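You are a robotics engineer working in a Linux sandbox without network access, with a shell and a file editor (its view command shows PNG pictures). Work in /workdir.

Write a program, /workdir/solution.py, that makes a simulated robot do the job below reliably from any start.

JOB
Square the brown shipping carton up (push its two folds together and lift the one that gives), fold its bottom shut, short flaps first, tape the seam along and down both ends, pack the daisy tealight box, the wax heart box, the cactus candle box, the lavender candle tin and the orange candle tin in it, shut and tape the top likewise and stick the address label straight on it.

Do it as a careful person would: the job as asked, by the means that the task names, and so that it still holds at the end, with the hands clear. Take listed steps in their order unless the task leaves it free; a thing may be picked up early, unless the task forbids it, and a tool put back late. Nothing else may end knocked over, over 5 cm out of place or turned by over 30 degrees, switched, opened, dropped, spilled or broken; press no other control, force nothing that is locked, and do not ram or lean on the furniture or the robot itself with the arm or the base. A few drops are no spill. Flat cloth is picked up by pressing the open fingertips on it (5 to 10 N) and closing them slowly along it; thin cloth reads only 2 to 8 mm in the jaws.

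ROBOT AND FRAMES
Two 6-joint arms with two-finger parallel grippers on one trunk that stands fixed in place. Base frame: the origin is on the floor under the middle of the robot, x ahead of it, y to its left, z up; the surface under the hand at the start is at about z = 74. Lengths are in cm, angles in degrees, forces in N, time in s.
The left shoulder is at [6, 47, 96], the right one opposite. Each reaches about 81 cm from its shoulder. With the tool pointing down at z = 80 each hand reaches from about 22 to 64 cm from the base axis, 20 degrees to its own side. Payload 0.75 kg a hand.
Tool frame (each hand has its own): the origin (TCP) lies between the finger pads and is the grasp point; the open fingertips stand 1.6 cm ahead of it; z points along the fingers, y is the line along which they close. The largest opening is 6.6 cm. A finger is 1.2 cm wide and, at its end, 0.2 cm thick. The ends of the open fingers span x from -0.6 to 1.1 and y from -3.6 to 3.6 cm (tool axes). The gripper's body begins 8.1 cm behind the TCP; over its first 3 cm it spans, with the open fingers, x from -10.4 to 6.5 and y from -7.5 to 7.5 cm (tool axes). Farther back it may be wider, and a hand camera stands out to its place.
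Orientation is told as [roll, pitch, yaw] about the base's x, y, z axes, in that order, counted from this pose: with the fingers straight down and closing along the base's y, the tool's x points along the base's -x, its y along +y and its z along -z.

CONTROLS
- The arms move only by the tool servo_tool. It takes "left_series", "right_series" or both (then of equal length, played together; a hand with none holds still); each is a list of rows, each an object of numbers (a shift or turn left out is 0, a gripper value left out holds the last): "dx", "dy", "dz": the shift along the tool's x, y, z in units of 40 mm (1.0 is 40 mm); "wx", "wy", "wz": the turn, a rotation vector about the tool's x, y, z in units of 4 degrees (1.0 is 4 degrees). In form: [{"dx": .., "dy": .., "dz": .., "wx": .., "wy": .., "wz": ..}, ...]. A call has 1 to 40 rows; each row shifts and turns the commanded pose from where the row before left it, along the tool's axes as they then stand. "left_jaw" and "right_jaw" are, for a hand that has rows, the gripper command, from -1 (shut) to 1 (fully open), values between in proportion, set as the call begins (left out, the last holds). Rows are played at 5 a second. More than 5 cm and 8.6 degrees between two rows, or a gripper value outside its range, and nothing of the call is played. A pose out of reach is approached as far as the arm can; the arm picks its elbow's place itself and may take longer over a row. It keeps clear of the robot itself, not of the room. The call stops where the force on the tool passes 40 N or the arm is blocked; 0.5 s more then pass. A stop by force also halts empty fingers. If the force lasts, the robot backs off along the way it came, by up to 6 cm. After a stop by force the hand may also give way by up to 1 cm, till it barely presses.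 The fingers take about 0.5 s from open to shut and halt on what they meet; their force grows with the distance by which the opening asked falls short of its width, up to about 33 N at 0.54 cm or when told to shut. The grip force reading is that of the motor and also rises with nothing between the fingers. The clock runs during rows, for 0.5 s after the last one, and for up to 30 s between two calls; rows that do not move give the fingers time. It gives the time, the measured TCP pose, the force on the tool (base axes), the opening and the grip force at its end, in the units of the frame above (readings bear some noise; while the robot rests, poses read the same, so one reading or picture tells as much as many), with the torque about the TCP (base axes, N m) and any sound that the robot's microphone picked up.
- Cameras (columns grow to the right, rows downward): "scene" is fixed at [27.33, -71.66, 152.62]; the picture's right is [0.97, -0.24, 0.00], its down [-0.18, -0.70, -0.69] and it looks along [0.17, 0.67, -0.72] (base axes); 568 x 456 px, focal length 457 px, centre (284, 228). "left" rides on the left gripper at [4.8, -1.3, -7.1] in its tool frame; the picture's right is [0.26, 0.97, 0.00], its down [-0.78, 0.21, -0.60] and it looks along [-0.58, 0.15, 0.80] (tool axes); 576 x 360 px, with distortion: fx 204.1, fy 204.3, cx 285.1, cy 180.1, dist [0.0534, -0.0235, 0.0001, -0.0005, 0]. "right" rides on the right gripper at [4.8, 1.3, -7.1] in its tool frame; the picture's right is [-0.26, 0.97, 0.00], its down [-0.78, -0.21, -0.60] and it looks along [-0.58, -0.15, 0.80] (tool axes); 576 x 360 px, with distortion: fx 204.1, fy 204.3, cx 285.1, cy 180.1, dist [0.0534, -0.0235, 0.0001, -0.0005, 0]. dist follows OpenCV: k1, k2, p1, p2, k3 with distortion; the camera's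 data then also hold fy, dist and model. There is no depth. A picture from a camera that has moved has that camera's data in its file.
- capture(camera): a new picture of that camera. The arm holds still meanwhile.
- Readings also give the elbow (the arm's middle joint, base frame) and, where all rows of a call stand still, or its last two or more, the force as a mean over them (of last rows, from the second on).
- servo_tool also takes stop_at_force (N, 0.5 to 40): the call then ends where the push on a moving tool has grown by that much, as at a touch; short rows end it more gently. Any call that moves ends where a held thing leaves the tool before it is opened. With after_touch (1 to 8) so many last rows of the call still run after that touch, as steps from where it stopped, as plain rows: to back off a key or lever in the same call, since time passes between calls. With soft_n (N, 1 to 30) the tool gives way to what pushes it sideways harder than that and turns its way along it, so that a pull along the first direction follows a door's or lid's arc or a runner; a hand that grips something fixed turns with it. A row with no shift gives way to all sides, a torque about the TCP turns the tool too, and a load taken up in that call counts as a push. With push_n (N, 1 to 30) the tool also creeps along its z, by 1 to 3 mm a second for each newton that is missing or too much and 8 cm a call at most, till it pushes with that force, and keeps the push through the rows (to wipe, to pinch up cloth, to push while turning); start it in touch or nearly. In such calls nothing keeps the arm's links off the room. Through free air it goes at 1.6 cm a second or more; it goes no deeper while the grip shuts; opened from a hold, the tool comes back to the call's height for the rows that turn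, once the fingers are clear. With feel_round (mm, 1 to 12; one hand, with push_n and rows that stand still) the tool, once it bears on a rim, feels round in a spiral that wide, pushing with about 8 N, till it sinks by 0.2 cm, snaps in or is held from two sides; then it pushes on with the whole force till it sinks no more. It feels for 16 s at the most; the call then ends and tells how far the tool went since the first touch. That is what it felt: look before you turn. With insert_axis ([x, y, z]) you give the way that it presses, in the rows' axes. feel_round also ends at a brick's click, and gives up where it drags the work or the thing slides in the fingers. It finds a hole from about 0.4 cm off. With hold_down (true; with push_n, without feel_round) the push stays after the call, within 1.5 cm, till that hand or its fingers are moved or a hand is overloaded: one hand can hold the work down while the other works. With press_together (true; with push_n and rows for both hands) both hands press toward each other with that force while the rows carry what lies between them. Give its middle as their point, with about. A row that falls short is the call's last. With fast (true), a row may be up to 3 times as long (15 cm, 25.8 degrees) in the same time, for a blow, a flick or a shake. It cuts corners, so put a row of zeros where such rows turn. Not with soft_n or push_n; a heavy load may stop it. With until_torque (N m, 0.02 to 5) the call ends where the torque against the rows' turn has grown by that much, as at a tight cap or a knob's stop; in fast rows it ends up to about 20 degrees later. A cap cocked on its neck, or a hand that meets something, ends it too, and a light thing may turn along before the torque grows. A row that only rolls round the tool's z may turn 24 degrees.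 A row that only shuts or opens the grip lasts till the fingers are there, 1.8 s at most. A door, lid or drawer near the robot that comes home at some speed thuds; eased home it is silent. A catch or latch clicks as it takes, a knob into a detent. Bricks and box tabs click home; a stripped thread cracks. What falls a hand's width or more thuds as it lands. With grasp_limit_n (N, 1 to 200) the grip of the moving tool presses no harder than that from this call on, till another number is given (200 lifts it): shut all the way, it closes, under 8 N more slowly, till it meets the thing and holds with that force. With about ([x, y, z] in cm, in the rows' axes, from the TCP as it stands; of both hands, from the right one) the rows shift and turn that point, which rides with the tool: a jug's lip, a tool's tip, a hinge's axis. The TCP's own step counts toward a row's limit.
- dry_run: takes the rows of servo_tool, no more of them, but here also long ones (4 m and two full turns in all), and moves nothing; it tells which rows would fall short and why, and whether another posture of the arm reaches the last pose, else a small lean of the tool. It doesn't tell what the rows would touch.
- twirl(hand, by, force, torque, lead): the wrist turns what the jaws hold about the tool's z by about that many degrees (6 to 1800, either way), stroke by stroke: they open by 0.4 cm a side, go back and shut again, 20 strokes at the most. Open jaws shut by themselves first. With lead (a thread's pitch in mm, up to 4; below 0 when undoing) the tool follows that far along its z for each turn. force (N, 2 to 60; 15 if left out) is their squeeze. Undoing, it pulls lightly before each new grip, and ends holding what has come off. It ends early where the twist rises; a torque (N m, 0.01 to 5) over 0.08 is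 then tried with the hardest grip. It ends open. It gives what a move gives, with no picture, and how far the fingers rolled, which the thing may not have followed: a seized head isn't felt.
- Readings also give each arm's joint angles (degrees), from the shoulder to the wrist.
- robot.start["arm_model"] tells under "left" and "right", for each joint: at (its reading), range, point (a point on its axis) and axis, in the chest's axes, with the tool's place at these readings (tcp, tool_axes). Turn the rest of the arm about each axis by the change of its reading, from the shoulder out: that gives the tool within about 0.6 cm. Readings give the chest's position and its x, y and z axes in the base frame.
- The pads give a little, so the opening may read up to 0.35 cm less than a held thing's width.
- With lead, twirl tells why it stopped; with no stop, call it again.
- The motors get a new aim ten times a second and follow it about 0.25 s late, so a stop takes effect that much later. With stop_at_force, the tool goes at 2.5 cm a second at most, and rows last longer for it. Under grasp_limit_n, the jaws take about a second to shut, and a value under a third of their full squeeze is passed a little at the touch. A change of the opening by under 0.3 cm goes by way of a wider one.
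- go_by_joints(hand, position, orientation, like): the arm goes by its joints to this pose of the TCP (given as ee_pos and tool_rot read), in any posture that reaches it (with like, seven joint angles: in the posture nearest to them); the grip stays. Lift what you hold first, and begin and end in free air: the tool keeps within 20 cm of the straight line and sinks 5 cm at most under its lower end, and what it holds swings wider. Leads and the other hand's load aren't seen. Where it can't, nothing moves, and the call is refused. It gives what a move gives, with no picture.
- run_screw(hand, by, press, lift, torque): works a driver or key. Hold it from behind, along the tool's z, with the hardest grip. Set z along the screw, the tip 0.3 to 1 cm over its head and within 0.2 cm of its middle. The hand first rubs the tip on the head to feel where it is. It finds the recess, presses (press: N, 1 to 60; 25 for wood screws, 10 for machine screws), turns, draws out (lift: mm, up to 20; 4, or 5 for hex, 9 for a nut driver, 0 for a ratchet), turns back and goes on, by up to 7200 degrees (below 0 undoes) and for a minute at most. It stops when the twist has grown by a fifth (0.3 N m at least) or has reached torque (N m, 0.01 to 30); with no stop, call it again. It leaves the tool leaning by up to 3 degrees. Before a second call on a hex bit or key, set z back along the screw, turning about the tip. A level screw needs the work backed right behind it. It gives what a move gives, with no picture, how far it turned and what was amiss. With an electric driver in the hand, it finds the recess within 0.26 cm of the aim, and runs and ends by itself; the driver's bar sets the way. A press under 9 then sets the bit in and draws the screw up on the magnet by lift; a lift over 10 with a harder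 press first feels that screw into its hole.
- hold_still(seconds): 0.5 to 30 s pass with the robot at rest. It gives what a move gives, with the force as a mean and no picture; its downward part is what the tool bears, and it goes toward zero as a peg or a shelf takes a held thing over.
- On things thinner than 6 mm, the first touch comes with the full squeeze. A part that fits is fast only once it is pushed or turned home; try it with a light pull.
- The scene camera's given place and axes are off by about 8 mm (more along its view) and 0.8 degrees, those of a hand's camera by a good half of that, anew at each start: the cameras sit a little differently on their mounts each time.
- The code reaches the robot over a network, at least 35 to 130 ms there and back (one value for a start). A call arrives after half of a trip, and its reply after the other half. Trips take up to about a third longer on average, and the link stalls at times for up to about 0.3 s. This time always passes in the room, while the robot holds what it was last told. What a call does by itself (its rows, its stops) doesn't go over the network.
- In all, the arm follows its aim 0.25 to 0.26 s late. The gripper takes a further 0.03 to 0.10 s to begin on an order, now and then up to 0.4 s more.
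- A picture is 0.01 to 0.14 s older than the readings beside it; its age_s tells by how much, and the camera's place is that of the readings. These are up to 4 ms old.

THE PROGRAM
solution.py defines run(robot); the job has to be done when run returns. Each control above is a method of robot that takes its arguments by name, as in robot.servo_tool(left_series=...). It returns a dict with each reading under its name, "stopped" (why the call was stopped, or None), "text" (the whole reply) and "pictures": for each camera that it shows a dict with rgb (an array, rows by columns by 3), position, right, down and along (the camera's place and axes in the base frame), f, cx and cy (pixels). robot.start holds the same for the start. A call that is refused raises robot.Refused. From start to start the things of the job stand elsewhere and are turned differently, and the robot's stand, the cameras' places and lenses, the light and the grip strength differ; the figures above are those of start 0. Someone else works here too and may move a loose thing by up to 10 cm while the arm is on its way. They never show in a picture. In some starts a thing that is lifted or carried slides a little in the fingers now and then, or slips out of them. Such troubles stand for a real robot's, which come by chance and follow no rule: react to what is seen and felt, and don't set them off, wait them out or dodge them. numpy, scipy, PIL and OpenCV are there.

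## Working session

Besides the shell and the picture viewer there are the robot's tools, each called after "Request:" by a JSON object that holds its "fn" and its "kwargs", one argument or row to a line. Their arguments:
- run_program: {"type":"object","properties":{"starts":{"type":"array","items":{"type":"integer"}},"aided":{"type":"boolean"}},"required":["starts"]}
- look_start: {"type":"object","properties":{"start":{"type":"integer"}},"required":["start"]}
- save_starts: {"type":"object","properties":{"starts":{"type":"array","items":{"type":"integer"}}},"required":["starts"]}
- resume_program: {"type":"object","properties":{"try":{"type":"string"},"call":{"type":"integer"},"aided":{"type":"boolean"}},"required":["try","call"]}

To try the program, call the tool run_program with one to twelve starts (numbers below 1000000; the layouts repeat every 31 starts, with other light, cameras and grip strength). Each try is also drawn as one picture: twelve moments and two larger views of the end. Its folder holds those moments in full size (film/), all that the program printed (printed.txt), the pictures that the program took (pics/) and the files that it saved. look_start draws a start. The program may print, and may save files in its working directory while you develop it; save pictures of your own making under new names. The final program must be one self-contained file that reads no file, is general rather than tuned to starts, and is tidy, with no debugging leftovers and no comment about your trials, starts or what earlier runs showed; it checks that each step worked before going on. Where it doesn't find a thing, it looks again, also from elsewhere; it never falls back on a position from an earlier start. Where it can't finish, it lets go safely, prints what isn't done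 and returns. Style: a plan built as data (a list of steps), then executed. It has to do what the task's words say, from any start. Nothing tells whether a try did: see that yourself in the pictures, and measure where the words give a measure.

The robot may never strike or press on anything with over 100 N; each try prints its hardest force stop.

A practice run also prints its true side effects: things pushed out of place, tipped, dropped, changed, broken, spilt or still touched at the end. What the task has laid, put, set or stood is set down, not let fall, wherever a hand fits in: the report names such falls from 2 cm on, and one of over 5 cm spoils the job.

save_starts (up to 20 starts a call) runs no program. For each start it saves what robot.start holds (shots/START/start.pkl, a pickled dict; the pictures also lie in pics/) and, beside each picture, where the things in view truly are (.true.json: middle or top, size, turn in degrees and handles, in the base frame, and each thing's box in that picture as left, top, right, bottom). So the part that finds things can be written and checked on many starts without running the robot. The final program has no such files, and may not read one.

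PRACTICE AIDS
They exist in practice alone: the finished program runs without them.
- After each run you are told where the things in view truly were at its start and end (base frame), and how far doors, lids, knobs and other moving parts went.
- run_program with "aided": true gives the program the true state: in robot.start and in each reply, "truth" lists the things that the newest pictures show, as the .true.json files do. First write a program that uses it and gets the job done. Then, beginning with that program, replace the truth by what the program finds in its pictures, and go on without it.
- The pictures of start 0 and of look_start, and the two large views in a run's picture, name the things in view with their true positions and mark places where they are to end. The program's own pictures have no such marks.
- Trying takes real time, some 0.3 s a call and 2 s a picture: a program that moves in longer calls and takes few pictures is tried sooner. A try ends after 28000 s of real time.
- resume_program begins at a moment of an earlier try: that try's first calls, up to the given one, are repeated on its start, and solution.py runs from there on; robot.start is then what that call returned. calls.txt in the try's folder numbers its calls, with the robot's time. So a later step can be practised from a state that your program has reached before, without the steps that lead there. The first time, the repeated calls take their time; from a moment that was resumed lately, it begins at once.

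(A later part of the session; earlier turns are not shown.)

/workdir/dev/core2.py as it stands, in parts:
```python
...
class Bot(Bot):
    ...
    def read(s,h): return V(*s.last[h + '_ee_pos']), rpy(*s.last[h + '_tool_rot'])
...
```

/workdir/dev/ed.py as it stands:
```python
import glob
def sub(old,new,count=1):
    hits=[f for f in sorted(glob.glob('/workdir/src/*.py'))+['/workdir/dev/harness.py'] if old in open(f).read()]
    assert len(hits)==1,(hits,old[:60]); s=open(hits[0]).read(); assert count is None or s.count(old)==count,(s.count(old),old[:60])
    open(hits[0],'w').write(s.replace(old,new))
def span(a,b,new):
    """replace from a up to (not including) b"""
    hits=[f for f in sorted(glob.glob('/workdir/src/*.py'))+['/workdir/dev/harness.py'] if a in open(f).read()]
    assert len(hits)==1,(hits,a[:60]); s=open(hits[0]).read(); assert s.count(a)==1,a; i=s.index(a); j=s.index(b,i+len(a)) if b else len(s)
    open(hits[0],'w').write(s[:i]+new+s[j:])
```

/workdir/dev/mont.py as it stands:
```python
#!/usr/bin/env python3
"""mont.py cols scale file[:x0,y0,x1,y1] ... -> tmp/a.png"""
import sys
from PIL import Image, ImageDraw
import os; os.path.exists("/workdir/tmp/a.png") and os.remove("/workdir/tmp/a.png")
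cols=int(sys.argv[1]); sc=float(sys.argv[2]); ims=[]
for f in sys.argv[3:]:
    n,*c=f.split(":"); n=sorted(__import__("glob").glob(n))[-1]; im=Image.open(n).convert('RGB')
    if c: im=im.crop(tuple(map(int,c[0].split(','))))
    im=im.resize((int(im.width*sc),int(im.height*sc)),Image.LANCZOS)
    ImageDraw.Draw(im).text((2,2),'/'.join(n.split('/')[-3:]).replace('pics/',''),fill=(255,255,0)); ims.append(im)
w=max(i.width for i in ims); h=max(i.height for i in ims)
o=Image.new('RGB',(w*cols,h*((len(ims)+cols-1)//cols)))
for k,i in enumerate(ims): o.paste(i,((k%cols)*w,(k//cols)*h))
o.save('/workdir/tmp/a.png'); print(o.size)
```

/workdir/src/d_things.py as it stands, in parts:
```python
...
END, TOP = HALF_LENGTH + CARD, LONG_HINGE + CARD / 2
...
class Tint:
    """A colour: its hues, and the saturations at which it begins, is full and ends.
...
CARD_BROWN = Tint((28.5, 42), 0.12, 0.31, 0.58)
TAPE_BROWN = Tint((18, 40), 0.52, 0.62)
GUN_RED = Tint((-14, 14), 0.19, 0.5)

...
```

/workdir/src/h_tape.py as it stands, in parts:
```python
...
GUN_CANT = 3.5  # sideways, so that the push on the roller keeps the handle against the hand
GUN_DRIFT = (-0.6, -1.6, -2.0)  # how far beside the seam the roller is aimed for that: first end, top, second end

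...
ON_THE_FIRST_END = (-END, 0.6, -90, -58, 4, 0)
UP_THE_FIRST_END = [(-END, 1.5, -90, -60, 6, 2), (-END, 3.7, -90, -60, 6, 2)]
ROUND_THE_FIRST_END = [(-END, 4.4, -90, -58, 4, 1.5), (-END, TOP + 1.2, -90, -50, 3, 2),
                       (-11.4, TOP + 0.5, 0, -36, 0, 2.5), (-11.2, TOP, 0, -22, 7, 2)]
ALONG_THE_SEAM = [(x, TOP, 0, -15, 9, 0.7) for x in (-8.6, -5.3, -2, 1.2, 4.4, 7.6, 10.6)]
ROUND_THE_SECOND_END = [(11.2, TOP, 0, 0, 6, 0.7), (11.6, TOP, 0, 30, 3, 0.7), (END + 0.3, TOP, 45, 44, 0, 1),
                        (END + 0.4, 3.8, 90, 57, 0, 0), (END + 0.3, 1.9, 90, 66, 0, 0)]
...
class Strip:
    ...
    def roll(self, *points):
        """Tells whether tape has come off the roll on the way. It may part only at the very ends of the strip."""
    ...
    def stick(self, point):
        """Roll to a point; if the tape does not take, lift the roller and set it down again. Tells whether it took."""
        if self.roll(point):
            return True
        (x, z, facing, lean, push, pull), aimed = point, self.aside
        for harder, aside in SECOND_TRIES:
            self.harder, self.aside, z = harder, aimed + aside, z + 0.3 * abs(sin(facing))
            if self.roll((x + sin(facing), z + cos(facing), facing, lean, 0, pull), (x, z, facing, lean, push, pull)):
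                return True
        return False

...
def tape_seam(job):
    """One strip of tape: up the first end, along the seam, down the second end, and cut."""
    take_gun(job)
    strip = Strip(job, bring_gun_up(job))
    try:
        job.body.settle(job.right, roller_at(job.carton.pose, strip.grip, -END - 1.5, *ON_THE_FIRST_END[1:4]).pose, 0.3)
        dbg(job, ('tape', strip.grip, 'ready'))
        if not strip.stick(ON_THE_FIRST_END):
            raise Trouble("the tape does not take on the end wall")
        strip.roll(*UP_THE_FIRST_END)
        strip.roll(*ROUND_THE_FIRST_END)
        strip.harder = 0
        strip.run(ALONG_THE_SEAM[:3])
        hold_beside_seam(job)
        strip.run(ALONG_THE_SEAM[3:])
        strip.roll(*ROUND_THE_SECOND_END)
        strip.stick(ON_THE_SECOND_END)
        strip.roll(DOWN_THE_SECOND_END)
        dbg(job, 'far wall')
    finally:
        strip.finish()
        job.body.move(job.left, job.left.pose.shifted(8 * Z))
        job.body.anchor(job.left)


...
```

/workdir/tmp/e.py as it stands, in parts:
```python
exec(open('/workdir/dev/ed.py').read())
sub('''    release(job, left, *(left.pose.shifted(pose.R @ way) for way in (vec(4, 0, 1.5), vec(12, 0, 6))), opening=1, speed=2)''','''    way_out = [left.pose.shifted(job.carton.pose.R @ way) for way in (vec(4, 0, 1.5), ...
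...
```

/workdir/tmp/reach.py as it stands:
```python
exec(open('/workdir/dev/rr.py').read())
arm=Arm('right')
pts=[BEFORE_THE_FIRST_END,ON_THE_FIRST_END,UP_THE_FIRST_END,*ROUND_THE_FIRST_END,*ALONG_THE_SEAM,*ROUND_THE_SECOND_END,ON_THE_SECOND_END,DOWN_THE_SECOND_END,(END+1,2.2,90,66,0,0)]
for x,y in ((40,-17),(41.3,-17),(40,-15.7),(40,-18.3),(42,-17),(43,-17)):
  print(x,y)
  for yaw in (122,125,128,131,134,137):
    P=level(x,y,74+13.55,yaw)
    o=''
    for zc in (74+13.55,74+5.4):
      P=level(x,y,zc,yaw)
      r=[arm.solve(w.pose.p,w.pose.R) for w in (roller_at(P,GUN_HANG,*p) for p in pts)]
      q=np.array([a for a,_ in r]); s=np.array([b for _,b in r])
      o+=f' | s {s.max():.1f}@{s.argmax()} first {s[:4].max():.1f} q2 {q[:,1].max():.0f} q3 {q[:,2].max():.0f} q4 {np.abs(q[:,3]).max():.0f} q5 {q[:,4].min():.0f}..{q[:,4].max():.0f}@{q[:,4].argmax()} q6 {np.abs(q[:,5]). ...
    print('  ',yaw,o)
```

View /workdir/tmp/a.png

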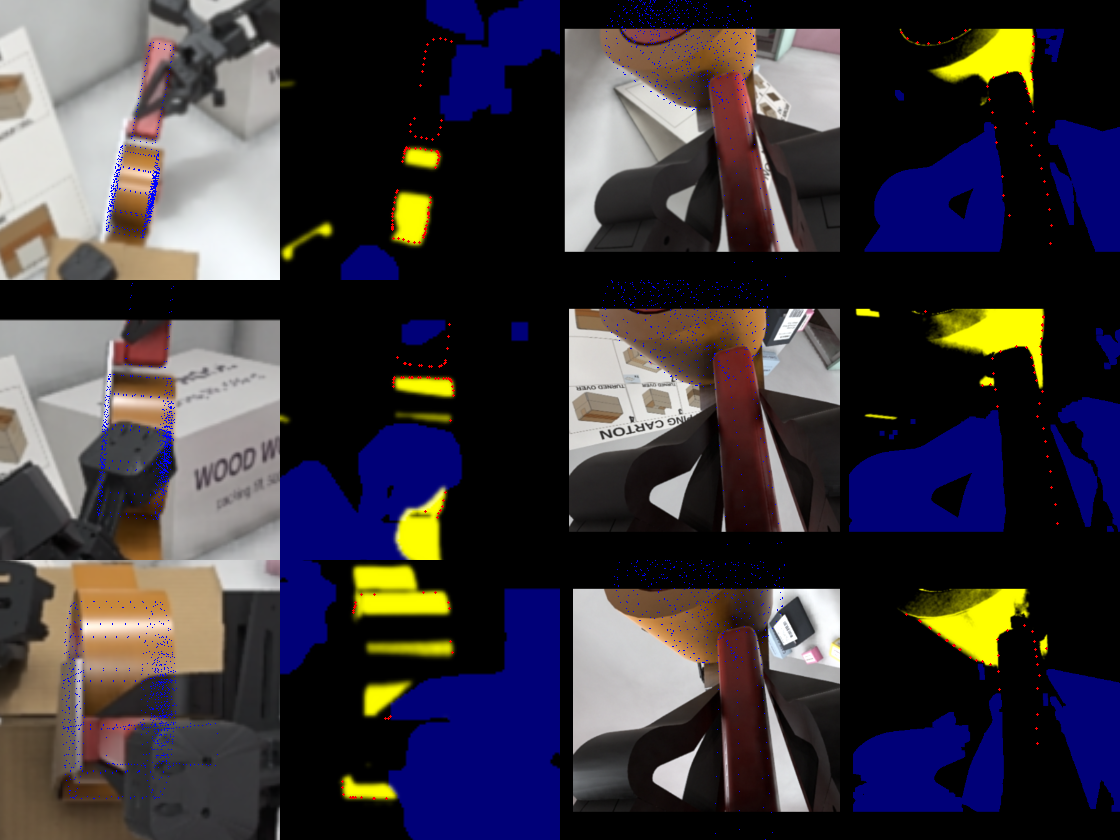

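```bash
cd /workdir && python3 - <<'E'
exec(open('/workdir/dev/ed.py').read())
span('UP_THE_FIRST_END = [','ALONG_THE_SEAM =','''UP_THE_FIRST_END = [(-END, 1.5, -90, -63, 5, 2), (-END, 3.7, -90, -63, 5, 2)]
ROUND_THE_FIRST_END = [(-END, 4.2, -90, -60, 3.5, 2), (-END - 0.4, 5, -90, -56, 0, 2), (-END - 0.2, 7.4, -90, -48, 0, 2),
                       (-11.5, TOP + 1.1, 0, -32, 0, 2.5)]
ON_THE_SEAM = (-11.3, TOP, 0, -22, 8, 2)
''')
sub('''        strip.run(ALONG_THE_SEAM[:3])
''','''        strip.stick(ON_THE_SEAM)
        strip.run(ALONG_THE_SEAM[:3])
''')
sub('''        (x, z, facing, lean, push, pull), aimed = point, self.aside
''','''        (x, z, facing, lean, push, pull), pressed, aimed = point, self.harder, self.aside
''')
sub('''                return True
        return False

    def run(''','''                return True
        self.harder, self.aside = pressed, aimed
        return False

    def run(''')
sub('''        strip.roll(*ROUND_THE_SECOND_END)
''','''        strip.roll(*ROUND_THE_SECOND_END)
        strip.harder = 0
''')
sub('GUN_DRIFT = (-0.6, -1.6, -2.0)','GUN_DRIFT = (-0.6, -1.5, -1.9)')
sub('TAPE_BROWN = Tint((18, 40), 0.52, 0.62)\n','')
E
sed -i 's/UP_THE_FIRST_END,/*UP_THE_FIRST_END,/' tmp/reach.py; python3 tmp/reach.py | grep -E '^4|131|134' | cut -c1-32 | tr '\n' ' '; echo; ls runs/087_start94/c65[2-6]*png; python3 dev/mont.py 3 0.7 runs/087_start94/c65[345]*.png
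```

```text
40 -17    131  | s 56.4@22 first 56.3 q    134  | s 58.2@0 first 58.2 q2 41.3 -17    131  | s 57.6@0 first 57.6 q2    134  | s 59.5@0 first 59.5 q2 40 -15.7    131  | s 57.7@22 first 56.0 q    134  | s 58.0@0 first 58.0 q2 40 -18.3    131  | s 56.6@0 first 56.6 q2    134  | s 58.5@0 first 58.5 q2 42 -17    131  | s 58.2@0 first 58.2 q2    134  | s 60.1@0 first 60.1 q2 43 -17    131  | s 59.2@0 first 59.2 q2    134  | s 61.1@0 first 61.1 q2 
runs/087_start94/c653_s.png
runs/087_start94/c654_l.png
runs/087_start94/c655_r.png
runs/087_start94/c656_s.png
(1209, 319)
```

View /workdir/tmp/a.png

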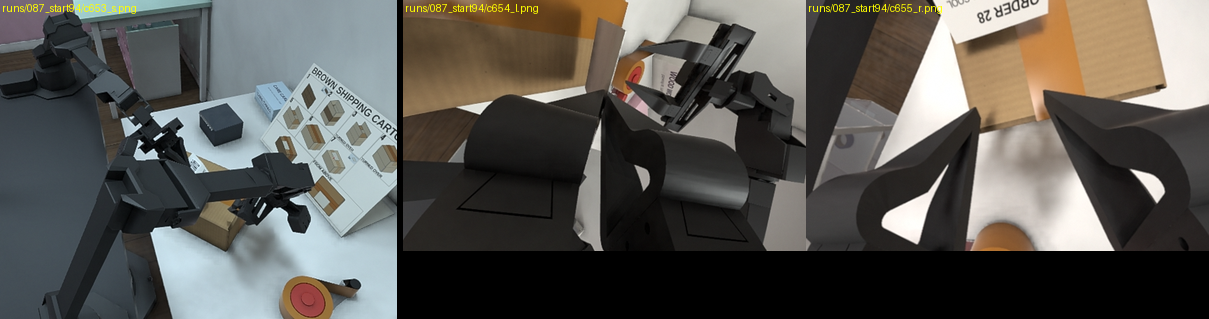

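```bash
cd /workdir && ls src dev | head -100 && wc -l src/*.py && cat dev/b && ls runs | tail -20
```

```text
dev:
b
cal1.py
cal2.py
cal3.py
calls.py
camu.py
core.py
core2.py
e1.py
e10.py
e11.py
e12.py
e13.py
e2.py
e3.py
e4.py
e5.py
e6.py
e7.py
e8.py
e9.py
ed.py
ends.py
gunrec.py
harness.py
harness_old.py
last
lg
lib0.py
m34
mk
mock.py
mock2.py
mock3.py
mont.py
rr.py
sp
steps.py
tapestat.py
tr
x1.py
x2.py
x20.py
x3.py
x4.py
x5.py
x6.py
x90.py
x91.py
x92.py

src:
a_geometry.py
b_arm.py
c_motion.py
d_things.py
e_vision.py
f_job.py
g_carton.py
h_tape.py
i_goods.py
j_plan.py
   152 src/a_geometry.py
   132 src/b_arm.py
   272 src/c_motion.py
   189 src/d_things.py
   260 src/e_vision.py
   198 src/f_job.py
   429 src/g_carton.py
   268 src/h_tape.py
   333 src/i_goods.py
   147 src/j_plan.py
  2380 total
#!/bin/bash
# dev/b [python statements...]  -> solution.py with harness
cd /workdir; cat src/*.py dev/harness.py > solution.py; for f in "$@"; do if [ -f "dev/$f" ]; then cat dev/$f; else echo "$f"; fi >> solution.py; done
python3 -m pyflakes solution.py 2>/dev/null | grep -v "imported but\|redefinition"; python3 -B -c "import solution"
084_start62
084_start65
084_start71
084_start72
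084_start75
084_start82
084_start83
084_start85
085_start72
086_start72
087_start100
087_start101
087_start116
087_start94
087_start95
087_start97
087_start98
087_start99
088_start116
089_start100
```

```bash
cd /workdir && cat src/f_job.py && cat src/j_plan.py
```

```text
# ---------------------------------------------------------------------------------------------------------------------
# What the robot knows of the job, and how it keeps that up to date
# ---------------------------------------------------------------------------------------------------------------------

FREE_DEPTH = 39.0  # of the table, in front of the leaflet and the supplies
REST_POSTURES = lattice(range(0, 81, 10), (-28,), (112,), (0,), (70,), (0,))


class Job:
    def __init__(self, robot):
        self.body = Body(robot)
        self.left, self.right = self.body.arms
        self.scene = Eye("scene")
        self.eyes = {arm: Eye(arm.name, arm) for arm in self.body.arms}
        self.lookout = vec(*robot.start["pictures"]["scene"]["position"])
        self.edge = find_front_edge(View(self.scene, robot.start["pictures"]["scene"], robot.start))
        self.left_edge = 50.0
        self.carton = None
        self.gun, self.feeder, self.label, self.goods = tape_gun(), label_feeder(), address_label(), goods()
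        self.wanted = [self.feeder, *self.goods]  # the things that are still to be fetched
        self.held = {}   # for each hand, the thing that it holds
        self.homes = {}  # for each thing that has been picked up, the tool's way down to where it was
        self.unexplored = []  # where the things that have not been found yet may stand
        self.calibrated = False

    def obstacles(self, *without):
        leaflet = Pose((self.edge + FREE_DEPTH, -17, TABLE), turn(Y, 30)) @ Pose((10, 0, 20))
        fixtures = [TABLE_TOP, PLATFORM, Block(leaflet, (10, 28, 22)),
                    Block(Pose((self.edge + FREE_DEPTH + 14, -85, TABLE)), (15, 21, 22)),
                    Block(Pose((50, -95, TABLE)), (30, 22, 6)), *self.unexplored]
        without = (None, *without, *self.held.values())
        things = [thing for thing in (self.carton, *self.standing()) if thing not in without]
        return [block for block in fixtures if block not in without] + [b for thing in things for b in thing.blocks()]

    def table_spots(self):
        return lattice(self.edge + np.arange(1, FREE_DEPTH + 14, 1.4), np.arange(-70, self.left_edge, 1.4), (TABLE,))

    def look(self, *arms, scene=True):
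        eyes = [self.scene] * scene + [self.eyes[arm] for arm in arms]
        return [View(eye, self.body.robot.capture(camera=eye.name)["pictures"][eye.name], self.body.reading)
                for eye in eyes]

    def shadow(self, arm, q, target):
        """For a stack of joint angles, the share of a target's surroundings that the arm hides from the scene camera."""
        centres, radii = arm.hull(q, arm.hand_balls(WIDE))
        rays = unit(target + lattice(*[(-12, 0, 12)] * 2, (-4, 8)) - self.lookout)
        offsets = centres - self.lookout
        aside = (offsets ** 2).sum(-1, keepdims=True) - (offsets @ rays.T) ** 2
        return (aside < (radii[:, None] + 1) ** 2).any(1).mean(1)

    def rest(self, *arms):
        """Fold arms away, out of the scene camera's sight of the work."""
        for arm in arms:
            cost = self.shadow(arm, REST_POSTURES, vec(self.edge + 18, -12, TABLE + 4)) + REST_POSTURES[:, 0] / 1000
            if np.abs(REST_POSTURES[cost.argmin()] - arm.q).max() > 5:
                self.body.travel(arm, REST_POSTURES[cost.argmin()], self.obstacles())

    def outlooks(self, arm, target, distance):
        """Joint angles, and tool attitudes, from which the hand's camera sees a target past its fingers."""
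        attitudes = ATTITUDES[ATTITUDES[:, 2, 2] < -0.45][::3]
        q, stretch = arm.solve(target - attitudes @ vec(0.28 * (10 - distance), 0, distance), attitudes)
        kept = np.flatnonzero(arm.comfort(q, stretch) > 1)
        if len(kept):
            kept = kept[self.body.clearance(arm, q[kept], self.obstacles(), WIDE) > 4]
        return q[kept], attitudes[kept]

    def face(self, arm, target, distance=20, swerve=0, side=Z):
        """Turn a hand's camera on a target: from a side of it, and about swerve degrees off the present direction."""
        for farther in (0, 6, 14, 25):
            q, attitudes = self.outlooks(arm, target, distance + farther)
            if len(q):
                cost = (np.abs(angle_between(attitudes, arm.pose.R) - swerve) / 200 + attitudes[..., 2] @ side
                        + np.abs(q - arm.q).max(1) / 600 + self.shadow(arm, q, target))
                self.body.travel(arm, q[cost.argmin()], self.obstacles())
                if arm.opening != WIDE and not len(arm.load):
                    self.body.set_jaws(arm, WIDE)
                return

    def standing(self):
        return [thing for thing in (self.gun, self.feeder, *self.goods) if thing.pose]

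    def screened(self, views, thing):
        """The views, knowing that the other things may hide this one."""
        screens = [block for other in (self.carton, *self.standing()) if other is not thing for block in other.blocks()]
        return [view.past(screens) for view in views]

    def is_gone(self, thing, views):
        """Whether one of the views shows that a thing is not where it is thought to be."""
        blocks, paint = thing.parts[0]
        return any(view.votes(paint, thing.pose(core_of(blocks))).mean() < -0.6 for view in self.screened(views, thing))

    def confirm(self, thing, arm):
        """A last look with a hand that is about to take a thing."""
        if self.is_gone(thing, self.look(arm, scene=False)):
            raise Trouble(f"the {thing.name} has been moved")

    def find(self, thing, views):
        """Bring the pose of a thing up to date; where the views do not show it, look again from elsewhere."""
        last = thing.pose
        spots = self.table_spots() + thing.height * Z
        spots = spots[gap_to(self.obstacles(TABLE_TOP, thing, *self.unexplored), spots[:, None], 0) > 0.5]
        spots[self.carton.surrounds(spots)] += FLOOR * Z
        sweep = [last.p] * 2 if last else []
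        sweep += [vec(self.edge + ahead, y, TABLE) for y in ((-55, -30) if thing is self.gun else (15, -10))
                  for ahead in (12, 30)]
        for attempt, target in enumerate([*sweep, None]):
            near = np.linalg.norm(spots - last.p, axis=1) < 14 if last and attempt < 2 else slice(None)
            if pose := find_thing(self.screened(views, thing), thing, spots[near]):
                thing.pose = pose
                return
            if target is not None:
                arm = self.left if target[1] > -5 and thing is not self.gun else self.right
                self.face(arm, target, swerve=50)
                views = self.look(arm)
        raise Trouble(f"the {thing.name} is not to be seen")

    def survey_carton(self, swerve=0, outward=0.0):
        """Step back from the carton and measure it with all cameras: from above, or from farther out toward its ends."""
        for change in (swerve, 50, 50):
            for arm in self.body.arms:
                pose = self.carton.pose
                self.face(arm, pose(-4 * arm.sign, 0, 0), 26, change, Z - outward * arm.sign * pose.R[:, 0])
            views = self.look(*self.body.arms)
            if carton := find_carton(views, self.carton):
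                self.carton = carton
                return views
        raise Trouble("the carton is not to be seen in the shape that it should have")

    def confirm_carton(self):
        """A last look, with the hands about to touch, to see that the carton is still in its place."""
        views = self.look(*self.body.arms)
        expected, carton = self.carton.pose, find_carton(views, self.carton)
        if not carton:
            raise Trouble("the carton is not to be seen")
        if np.linalg.norm(carton.pose.p - expected.p) > 1.2 or angle_between(carton.pose.R, expected.R) > 5:
            self.carton = carton
            raise Trouble("the carton has been moved")


def spot_flat_carton(job):
    """Find the flat carton, its bottom flaps toward the robot, with the scene camera."""
    flat = Carton(Pose(R=turn(X, -90)), skew=88)
    views = job.look()
    spots = job.table_spots()[::2] + (flat.resting().pose.p[2] - TABLE) * Z
    rough = search(views, [(flat.blocks(), CARD_BROWN)], spots, range(48, 133, 6))
    job.carton, matched = calibrate([job.scene], views, flat.at(rough @ flat.pose))
    if matched < 0.6:
        raise Trouble("the flat carton is not to be seen")
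    return views


def learn_arms(job):
    """Picture the flat carton from many sides with each hand, and learn from that where hands and cameras truly are."""
    job.rest(job.right, job.left)
    views, seen_at = spot_flat_carton(job), job.carton.pose
    job.unexplored = [Block(level(*seen_at(side * 57, 0, 0)[:2], TABLE, seen_at.yaw), (40, 60, 7.6)) for side in SIDES]
    for arm in job.body.arms:
        options = [job.outlooks(arm, seen_at(along, 0, 0), distance) for along in (-8, 8) for distance in (15, 24)]
        q, attitudes = (np.concatenate(column) for column in zip(*options))
        chosen = [np.abs(q[:, 5]).argmin()]
        while len(chosen) < 7:
            chosen.append(np.min([angle_between(attitudes, attitudes[index]) + 0.3 * np.abs(q - q[index])[:, :5].sum(1)
                                  for index in chosen], 0).argmax())
        while chosen:
            chosen.sort(key=lambda index: np.abs(q[index] - arm.q).max())
            job.body.travel(arm, q[chosen.pop(0)], job.obstacles(), WIDE)
            views += job.look(arm, scene=False)
        job.rest(arm)
    spot_flat_carton(job)
    if np.linalg.norm(job.carton.pose(12, 0, 0) - seen_at(12, 0, 0)) > 0.6:
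        raise Trouble("the carton has been moved")
    job.carton, matched = calibrate([job.scene, *job.eyes.values()], views, job.carton)
    job.edge = find_front_edge(views[0])
    for arm in job.body.arms:
        job.body.anchor(arm)
    log('   cal', round(matched, 2), job.edge, *(np.r_[a.zero_error, a.base_error].round(1) for a in job.body.arms))
    if matched < 0.75:
        raise Trouble("the pictures of the carton do not agree")
    job.calibrated = True


def survey_table(job):
    """Find the tape gun, the label feeder and the goods."""
    job.face(job.right, vec(job.edge + 20, -52, TABLE))
    job.find(job.gun, job.look(job.right))
    job.rest(job.right)
    views = job.look()
    for ahead in (14, 30) if job.wanted else ():
        job.face(job.left, vec(job.edge + ahead, 14, TABLE), 22, swerve=40)
        views += job.look(job.left, scene=False)
    if job.unexplored:
        job.left_edge = find_table_edge(views, Y, np.arange(50, 10, -0.25), job.edge + np.arange(2, 45))
        log('   left edge', job.left_edge)
    for thing in job.wanted:
        job.find(thing, views)
    job.unexplored = []


# ---------------------------------------------------------------------------------------------------------------------
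# The plan
# ---------------------------------------------------------------------------------------------------------------------

@dataclass
class Step:
    what: str
    action: object
    arguments: tuple = ()
    back: int = 0  # how many of the steps before it have to be done again after a trouble
    needed: bool = True  # for the steps after it


def clear_hands(job):
    job.rest(job.left, job.right)


PLAN = [
    Step("calibrate the arms on the flat carton", learn_arms),
    Step("find the things on the table", survey_table),
    Step("make room for the carton", make_room),
    Step("lay the flat carton within reach", slide_flat_carton, back=1),
    Step("square the carton up", square_up, back=2),
    Step("stand the carton bottom up", stand_bottom_up, back=3),
    Step("fold the bottom's short flaps", fold_short_flaps, (148,)),
    Step("fold the bottom's long flaps", fold_long_flaps),
    Step("tape the bottom", tape_seam, back=1),
    Step("put the tape gun back", return_gun, needed=False),
    Step("check the bottom's tape", check_tape, back=3),
    Step("turn the carton upright", turn_upright),
    Step("open the top wide", open_wide),
    Step("pack the daisy tealight box", pack, (0, Berth((1.5, -2.8), (2.8, -2.8), (9.5, -3), -90, (17,)))),
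    Step("pack the wax heart box", pack, (1, Berth((-1.5, -2.8), (-2.8, -2.8), (-9.5, -3), -90, (17,)))),
    Step("pack the cactus candle box", pack, (2, Berth((-1.5, -4.4), (-1.5, -5), (-1.5, -5), -90, (18,)))),
    Step("pack the lavender candle tin", pack, (3, Berth((-1.6, 4.5), (-1.6, 5.1), (-1.6, 5.1), 90, (18,)))),
    Step("pack the orange candle tin", pack, (4, Berth((3.2, 0.6), (1.9, 0.5), (1.6, 0.7), 90, (7, 14)))),
    Step("bring the carton back to its working place", bring_to, (WORKING_PLACE,)),
    Step("fold the top's short flaps", fold_short_flaps, (141,)),
    Step("fold the top's long flaps", fold_long_flaps),
    Step("tape the top", tape_seam, back=1),
    Step("put the tape gun back", return_gun, needed=False),
    Step("check the top's tape", check_tape, back=3),
    Step("take the address label", take_label),
    Step("lay the address label on the carton", lay_label, back=1),
    Step("press the address label on", press_label),
    Step("take the hands clear", clear_hands),
]


TRIES = 4
ESCAPES = unit(lattice((-1, 0, 1), (-1, 0, 1), (0.3, 1.2, 4)))


def part_hands(job):
    """If the carton is caught between the hands, ease them apart."""
    body = job.body
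    if job.carton and not job.held and all(body.clearance(arm, arm.q[None], job.carton.blocks(), arm.opening)[0] < 1
                                           for arm in body.arms):
        apart = 2 * unit((job.left.pose.p - job.right.pose.p) * (1, 1, 0))
        body.together({arm: arm.pose.shifted(-arm.sign * apart) for arm in body.arms}, speed=1.5)


def back_off(job, arm):
    """Take a hand out into free air, each time in the direction that gains the most room."""
    body, obstacles = job.body, job.obstacles()
    for _ in range(5):
        if body.clearance(arm, arm.q[None], obstacles, arm.opening)[0] > 2:
            break
        q, stretch = arm.solve(arm.pose.p + ESCAPES[:, None] * vec(1.5, 3, 4.5)[:, None], arm.pose.R)
        room = body.clearance(arm, q.reshape(-1, 6), obstacles, arm.opening).reshape(stretch.shape)
        beyond = (stretch > REACH - 0.1) | ((q < JOINT_LOW) | (q > JOINT_HIGH)).any(-1)
        merit = (np.minimum(room, 3) - 20 * beyond).mean(1) + ESCAPES[:, 2]
        body.move(arm, arm.pose.shifted(4.5 * ESCAPES[merit.argmax()]))
    body.anchor(arm)


def let_go(job, arm):
    """Set down what a hand holds, unless it has slipped out. The sticky label is kept."""
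    thing = job.held.get(arm, job.label)
    if thing is job.label:
        return
    try:
        if job.body.width(arm) > 1:
            put_back(job, arm)
    finally:
        if job.body.width(arm) <= 1:
            thing.pose = level(*arm.pose.p[:2], TABLE + thing.height, thing.pose.yaw)
            release(job, arm, arm.pose)


def take_stock(job):
    if job.calibrated:
        job.survey_carton()
        survey_table(job)


def attempt(job, what, action, *arguments):
    """Tells whether an action has worked."""
    try:
        action(job, *arguments)
    except (Trouble, job.body.robot.Refused) as trouble:
        print(f"Could not {what}: {trouble}.")
        dbg(job, ('trouble', trouble))
        return False
    return True


def recover(job):
    attempt(job, "let go of the carton", part_hands)
    job.carton = job.carton and job.carton.released()
    for action in (back_off, let_go):
        for arm in (job.right, job.left):
            attempt(job, f"free the {arm.name} hand", action, arm)
    attempt(job, "see how things stand", take_stock)


def execute(job, plan, index=0):
    """Carry out the steps; returns those that are not done."""
    troubles, left_out = [0] * len(plan), []
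    while index < len(plan):
        step = plan[index]
        if attempt(job, step.what, step.action, *step.arguments):
            index += 1
            dbg(job, ('mark', index), False)
            continue
        recover(job)
        troubles[index] += 1
        if troubles[index] < TRIES:
            index -= step.back
        elif step.needed:
            break
        else:
            left_out.append(step)
            index += 1
    return left_out + plan[index:]


def run(robot):
    job = Job(robot)
    undone = execute(job, PLAN)
    if undone:
        for arm in list(job.held):
            attempt(job, f"set the {job.held[arm].name} down", put_back, arm)
        attempt(job, "take the hands clear", clear_hands)
        print("Not done: " + "; ".join(step.what for step in undone) + ".")
    else:
        print("The carton is packed, taped and labelled.")
```

```bash
cd /workdir && cat src/h_tape.py
```

```text
# ---------------------------------------------------------------------------------------------------------------------
# Taping
# ---------------------------------------------------------------------------------------------------------------------

ROLLER, ROLLER_RADIUS = vec(23.55, -3.35, 0), 1.1
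GUN_WEIGHT, GUN_MIDDLE = 2.8, vec(11.5, 1.5, 0)
GUN_BALLS = np.array([(x, 0, 0, 1.7) for x in (-4.5, -2, 0.5, 3, 5.5)]
                     + [(13.2 + 3 * cos(angle), 2.55 + 3 * sin(angle), 0, 3.2) for angle in range(0, 360, 45)]
                     + [(x, y, 1.6 * side, 1.4) for side in SIDES for x, y in (ROLLER[:2], (21.5, -1.8), (19, -1.5))])
GUN_HANG = Pose((4.7, -0.1, -0.95), axes_along(vec(sin(51), 0, -cos(51)), -Y))  # sunk until its handle meets the hand
GRIP_STIFFNESS = 0.7  # N m per degree

GUN_CANT = 3.5  # sideways, so that the push on the roller keeps the handle against the hand
GUN_DRIFT = (-0.6, -1.5, -1.9)  # how far beside the seam the roller is aimed for that: first end, top, second end

# The tape's way. For each point: x and z on the carton, the way that the surface faces there, the gun's lean, and the
# forces that press the roller on and pull it along.
BEFORE_THE_FIRST_END = (-END - 2.5, 2.2, -90, -55)
ON_THE_FIRST_END = (-END, 0.6, -90, -58, 4, 0)
UP_THE_FIRST_END = [(-END, 1.5, -90, -63, 5, 2), (-END, 3.7, -90, -63, 5, 2)]
ROUND_THE_FIRST_END = [(-END, 4.2, -90, -60, 3.5, 2), (-END - 0.4, 5, -90, -56, 0, 2), (-END - 0.2, 7.4, -90, -48, 0, 2),
                       (-11.5, TOP + 1.1, 0, -32, 0, 2.5)]
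ON_THE_SEAM = (-11.3, TOP, 0, -22, 8, 2)
ALONG_THE_SEAM = [(x, TOP, 0, -15, 9, 0.7) for x in (-8.6, -5.3, -2, 1.2, 4.4, 7.6, 10.6)]
ROUND_THE_SECOND_END = [(11.2, TOP, 0, 0, 6, 0.7), (11.6, TOP, 0, 30, 3, 0.7), (END + 0.3, TOP, 45, 44, 0, 1),
                        (END + 0.4, 3.8, 90, 57, 0, 0), (END + 0.3, 1.9, 90, 66, 0, 0)]
ON_THE_SECOND_END = (END, 1.9, 90, 66, 5, 0)
DOWN_THE_SECOND_END = (END, 1.2, 90, 65, 6.5, 0.7)
FARTHEST_POINTS = (*UP_THE_FIRST_END, ON_THE_SECOND_END, DOWN_THE_SECOND_END)
SECOND_TRIES = ((1.5, 0), (2, -1.3), (2, 1.3), (4, 0))  # how much harder, and how far to the side
CUTTING_LEANS = (-40, -48, -52, -56, -60)


def roller_at(carton, grip, x, z, facing, lean, push=0.0, pull=0.0):
    """The waypoint at which the gun's roller bears on the carton."""
    outward, onward = carton.R @ turn(Y, facing)[:, 2], carton.R @ turn(Y, facing)[:, 0]
    axes = carton.R @ turn(Y, lean) @ turn(X, -GUN_CANT) @ np.c_[-Z, -X, Y]
    gun = Pose(carton(x, np.interp(facing, (-90, 0, 90), GUN_DRIFT), z) + ROLLER_RADIUS * outward - axes @ ROLLER, axes)
    tool, force = gun @ grip, pull * onward - push * outward
    moment = np.cross(gun(ROLLER) - tool.p, force) / 100
    return Press(Pose(tool.p, turn(axes[:, 2], moment @ axes[:, 2] / GRIP_STIFFNESS) @ tool.R), force + GUN_WEIGHT * Z,
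                 moment + np.cross(gun(GUN_MIDDLE) - tool.p, GUN_WEIGHT * Z) / 100)


def way_to_handle(gun, tilt, swing):
    """Tool poses from above the lying gun down to its handle. Going up, they tilt so that the gun stays about level."""
    return [gun.pose @ Pose((4.5, 0, height - 0.7), turn(Z, swing) @ turn(Y, -tilt - 1.7 * height) @ turn(X, 180))
            for height in (10, 4, 0)]


def take_gun(job):
    body, right, gun = job.body, job.right, job.gun

    def merit(slant):
        places, attitudes = map(np.array, zip(*((pose.p, pose.R) for pose in way_to_handle(gun, *slant))))
        ease = body.ease(right, places, attitudes, job.obstacles(gun, TABLE_TOP), 5)[0]
        return min(ease.min(), 0.8) + min(slant[0] / 50, slant[0] / 15 - 0.4) - abs(slant[1]) / 25

    slant = max(lattice(range(-10, 36, 5), range(-15, 16, 5)), key=merit)
    log('   gun tilt', slant, round(merit(slant) - slant[0] / 50 + abs(slant[1]) / 25, 1))
    hover_over(job, right, gun, way_to_handle(gun, *slant)[0], 5)
    above, near, grasp = way = way_to_handle(gun, *slant)
    body.settle(right, near)
    job.confirm(gun, right)
    body.settle(right, grasp, 0.3)
    body.set_jaws(right, 0, 0.6)
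    if not 1.7 < body.width(right) < 2.7:
        body.set_jaws(right, 5)
        raise Trouble("the hand has missed the tape gun's handle")
    job.held[right] = gun
    job.homes.setdefault(gun, way)
    right.load = np.c_[GUN_HANG.local(GUN_BALLS[:, :3]), GUN_BALLS[:, 3]]
    body.move(right, near, above)
    dbg(job, ('hang',), False)
    for limit in (14, 200):  # a light grip lets the gun sink until its handle rests against the hand
        body.set_jaws(right, 0, 1, grasp_limit_n=limit)
        dbg(job, ('hang',), False)
    right.opening = body.width(right)
    body.anchor(right)


def gun_in_hand(job, views):
    """The tool's pose on the gun, as the pictures show it."""
    tool = job.body.tool(job.right)

    def grip(x):
        return GUN_HANG @ Pose(x[:3], from_rotvec(x[3:]))

    def model(x):
        return [(placed(blocks, tool @ grip(x).inverse()), paint) for blocks, paint in job.gun.parts]

    x = refine([view.past(job.carton.blocks()) for view in views], model, (0.4, 0.1, 0.4, 1, 5, 1), (1.5, 1, 0.6, 0.4))[0]
    log('   in hand', x)
    if abs(x[4]) > 9:
        raise Trouble("the tape gun sits askew in the hand")
    return grip(x)


def bring_gun_up(job):
    """Bring the gun before the carton's first end; returns the tool's pose on it."""
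    body, right = job.body, job.right
    body.travel(right, roller_at(job.carton.pose, GUN_HANG, *BEFORE_THE_FIRST_END).pose, job.obstacles())
    views = job.look(job.left, right)
    job.carton = find_carton(views, job.carton) or job.carton
    grip = gun_in_hand(job, views)
    if min(right.comfort_at(roller_at(job.carton.pose, grip, *point).pose) for point in FARTHEST_POINTS) < 0:
        raise Trouble("the carton has turned too far for the tape gun to reach both its ends")
    return grip


class Strip:
    """A strip of tape that is being laid. Tape that comes off the roll is heard to rip, about every 2.6 cm."""

    def __init__(self, job, grip):
        self.job, self.grip, self.point = job, grip, BEFORE_THE_FIRST_END
        self.harder = self.aside = 0.0

    def guide(self, *points):
        seam = self.job.carton.pose @ Pose(self.aside * Y)
        self.job.body.move(self.job.right, *(roller_at(seam, self.grip, *point) for point in points), speed=3, turn_rate=15)
        dbg(self.job, ('tape', self.grip, (*points[-1], self.aside)), False)

    def roll(self, *points):
        """Tells whether tape has come off the roll on the way. It may part only at the very ends of the strip."""
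        body, right, roller = self.job.body, self.job.right, self.grip.local(ROLLER)
        self.guide(*((*place, push + self.harder * (push > 3), pull) for *place, push, pull in points))
        if "snap" in body.heard and points[-1][1] > 2.5:
            raise Trouble("the tape has parted")
        if np.linalg.norm(body.tool(right)(roller) - right.pose(roller)) > 3.2:
            raise Trouble("the tape gun has not followed the carton")
        self.point = points[-1]
        return "rip" in body.heard

    def stick(self, point):
        """Roll to a point; if the tape does not take, lift the roller and set it down again. Tells whether it took."""
        if self.roll(point):
            return True
        (x, z, facing, lean, push, pull), pressed, aimed = point, self.harder, self.aside
        for harder, aside in SECOND_TRIES:
            self.harder, self.aside, z = harder, aimed + aside, z + 0.3 * abs(sin(facing))
            if self.roll((x + sin(facing), z + cos(facing), facing, lean, 0, pull), (x, z, facing, lean, push, pull)):
                return True
        self.harder, self.aside = pressed, aimed
        return False

    def run(self, points):
        if not all(map(self.stick, points)):
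            raise Trouble("the tape does not take on the seam")

    def cut(self):
        """Tip the gun back until its blade parts the tape."""
        x, z, facing, *_ = self.point
        for push, lean in itertools.product((4.5, 7), CUTTING_LEANS):
            if "snap" in self.job.body.heard:
                return
            self.guide((x, z, facing, facing + lean, push + self.harder / 2, 1))
        raise Trouble("the blade does not cut the tape")

    def finish(self):
        """Cut the tape, if the gun has got to the second end, and lift the gun clear; elsewhere that tears the tape."""
        body, (x, z, facing, *_) = self.job.body, self.point
        if body.width(self.job.right) < 1:
            return
        if facing > 0:
            self.cut()
        elif x < 1 - END:
            x, facing = -END, -90
        out = x + 2 * sin(facing)
        way = [(out, z + 0.5 + 2 * cos(facing), facing, np.interp(facing, (-90, 0, 90), (-55, -15, 38))),
               (out, 9 + 7 * cos(facing), facing, 20 * sin(facing))]
        body.move(self.job.right, *(roller_at(self.job.carton.pose, self.grip, *point) for point in way))
        body.anchor(self.job.right)


def hold_beside_seam(job):
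    """Shift the left hand out of the gun's way, to hold the carton down beside the seam."""
    body, left, pose = job.body, job.left, job.carton.pose
    gun_lane = Block(pose @ Pose((10, 6, 30)), (40, 10, 24))
    spot = pose(4, -6.3, TOP)
    ease, q = body.ease(left, touching(spot + 1.5 * Z, Z, ATTITUDES), ATTITUDES, job.obstacles() + [gun_lane], SHUT)
    axes = ATTITUDES[(np.minimum(ease, 1) - np.abs(q - left.q).max(1) / 150).argmax()]
    log('   beside', ease.max().round(1), angle_between(axes, left.pose.R).round())
    body.move(left, left.pose.shifted(2.5 * Z))
    body.anchor(left)
    body.set_jaws(left, SHUT)
    body.settle(left, touch(spot + 1.5 * Z, Z, axes).pose, 0.4)
    body.move(left, touch(spot, Z, axes), touch(spot, Z, axes, 13), speed=2)


def tape_seam(job):
    """One strip of tape: up the first end, along the seam, down the second end, and cut."""
    take_gun(job)
    strip = Strip(job, bring_gun_up(job))
    try:
        job.body.settle(job.right, roller_at(job.carton.pose, strip.grip, -END - 1.5, *ON_THE_FIRST_END[1:4]).pose, 0.3)
        dbg(job, ('tape', strip.grip, 'ready'))
        if not strip.stick(ON_THE_FIRST_END):
            raise Trouble("the tape does not take on the end wall")
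        strip.roll(*UP_THE_FIRST_END)
        strip.roll(*ROUND_THE_FIRST_END)
        strip.harder = 0
        strip.stick(ON_THE_SEAM)
        strip.run(ALONG_THE_SEAM[:3])
        hold_beside_seam(job)
        strip.run(ALONG_THE_SEAM[3:])
        strip.roll(*ROUND_THE_SECOND_END)
        strip.harder = 0
        strip.stick(ON_THE_SECOND_END)
        strip.roll(DOWN_THE_SECOND_END)
        dbg(job, 'far wall')
    finally:
        strip.finish()
        job.body.move(job.left, job.left.pose.shifted(8 * Z))
        job.body.anchor(job.left)


def put_back(job, arm):
    """Set what a hand holds down where it was picked up."""
    way = job.homes[job.held[arm]]
    job.body.travel(arm, way[0], job.obstacles())
    job.body.move(arm, *way[1:], speed=4)
    release(job, arm, *way[-2::-1])


def return_gun(job):
    """Lay the gun down where it lay at first, also if it has been lost on the way."""
    for _ in range(3):
        if job.right in job.held:
            put_back(job, job.right)
        job.find(job.gun, job.look(job.right))
        if np.linalg.norm(way_to_handle(job.gun, 0, 0)[-1].p - job.homes[job.gun][-1].p) < 3:
            return
        take_gun(job)
    raise Trouble("the tape gun does not stay in its place")


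TAPE_ENDS = [(lattice((side * END,), (0,), (3.8, 3, 2.2, 1.4)), side * X) for side in SIDES]  # points and normal
TAPE_SEAM = [(lattice(side * np.linspace(1, 11, 6), (0,), (TOP,)), Z) for side in SIDES]


def taped(views, carton, points, normal):
    """For points on the line of the seam, whether some view shows another colour there than on either side."""
    strips = carton(points[:, None] + np.outer((-1.2, 0, 1.2, -5, -4, 4, 5), Y))
    contrast = np.zeros(len(points))
    for view in views:
        if unit(carton.local(view.pose.p) - points.mean(0)) @ normal > 0.2:
            pixels = view.project(strips)
            colours = sample(view.saturation, pixels, 0) * np.exp(1j * np.radians(sample(view.hue, pixels, 0)))
            apart = np.abs(colours[:, :3].mean(1, keepdims=True) - colours[:, 3:]).min(1)
            contrast = np.maximum(contrast, apart * ~sample(view.hidden, pixels, 0, 1).any(1))
    log('   taped', contrast) if contrast.min() < 0.06 < contrast.max() * 2 else None
    return contrast > 0.04


def check_tape(job):
    """See that the tape lies along the seam and down both ends."""
    job.carton, views = replace(job.carton, upper=CLOSED), []
    for swerve in (0, 50, 50):
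        for arm in job.body.arms:
            job.face(arm, job.carton.pose(-arm.sign * END, 0, 3), 14, swerve, 2 * job.carton.pose.R @ vec(-arm.sign, 0, 1))
        views += job.look(*job.body.arms)
        job.carton = find_carton(views, job.carton) or job.carton
        if all([taped(views, job.carton.pose, *line).mean() > 0.7 for line in TAPE_ENDS + TAPE_SEAM]):
            job.carton = replace(job.carton, taped=True)
            return
    raise Trouble("the tape does not lie all along the seam and down both ends")
```

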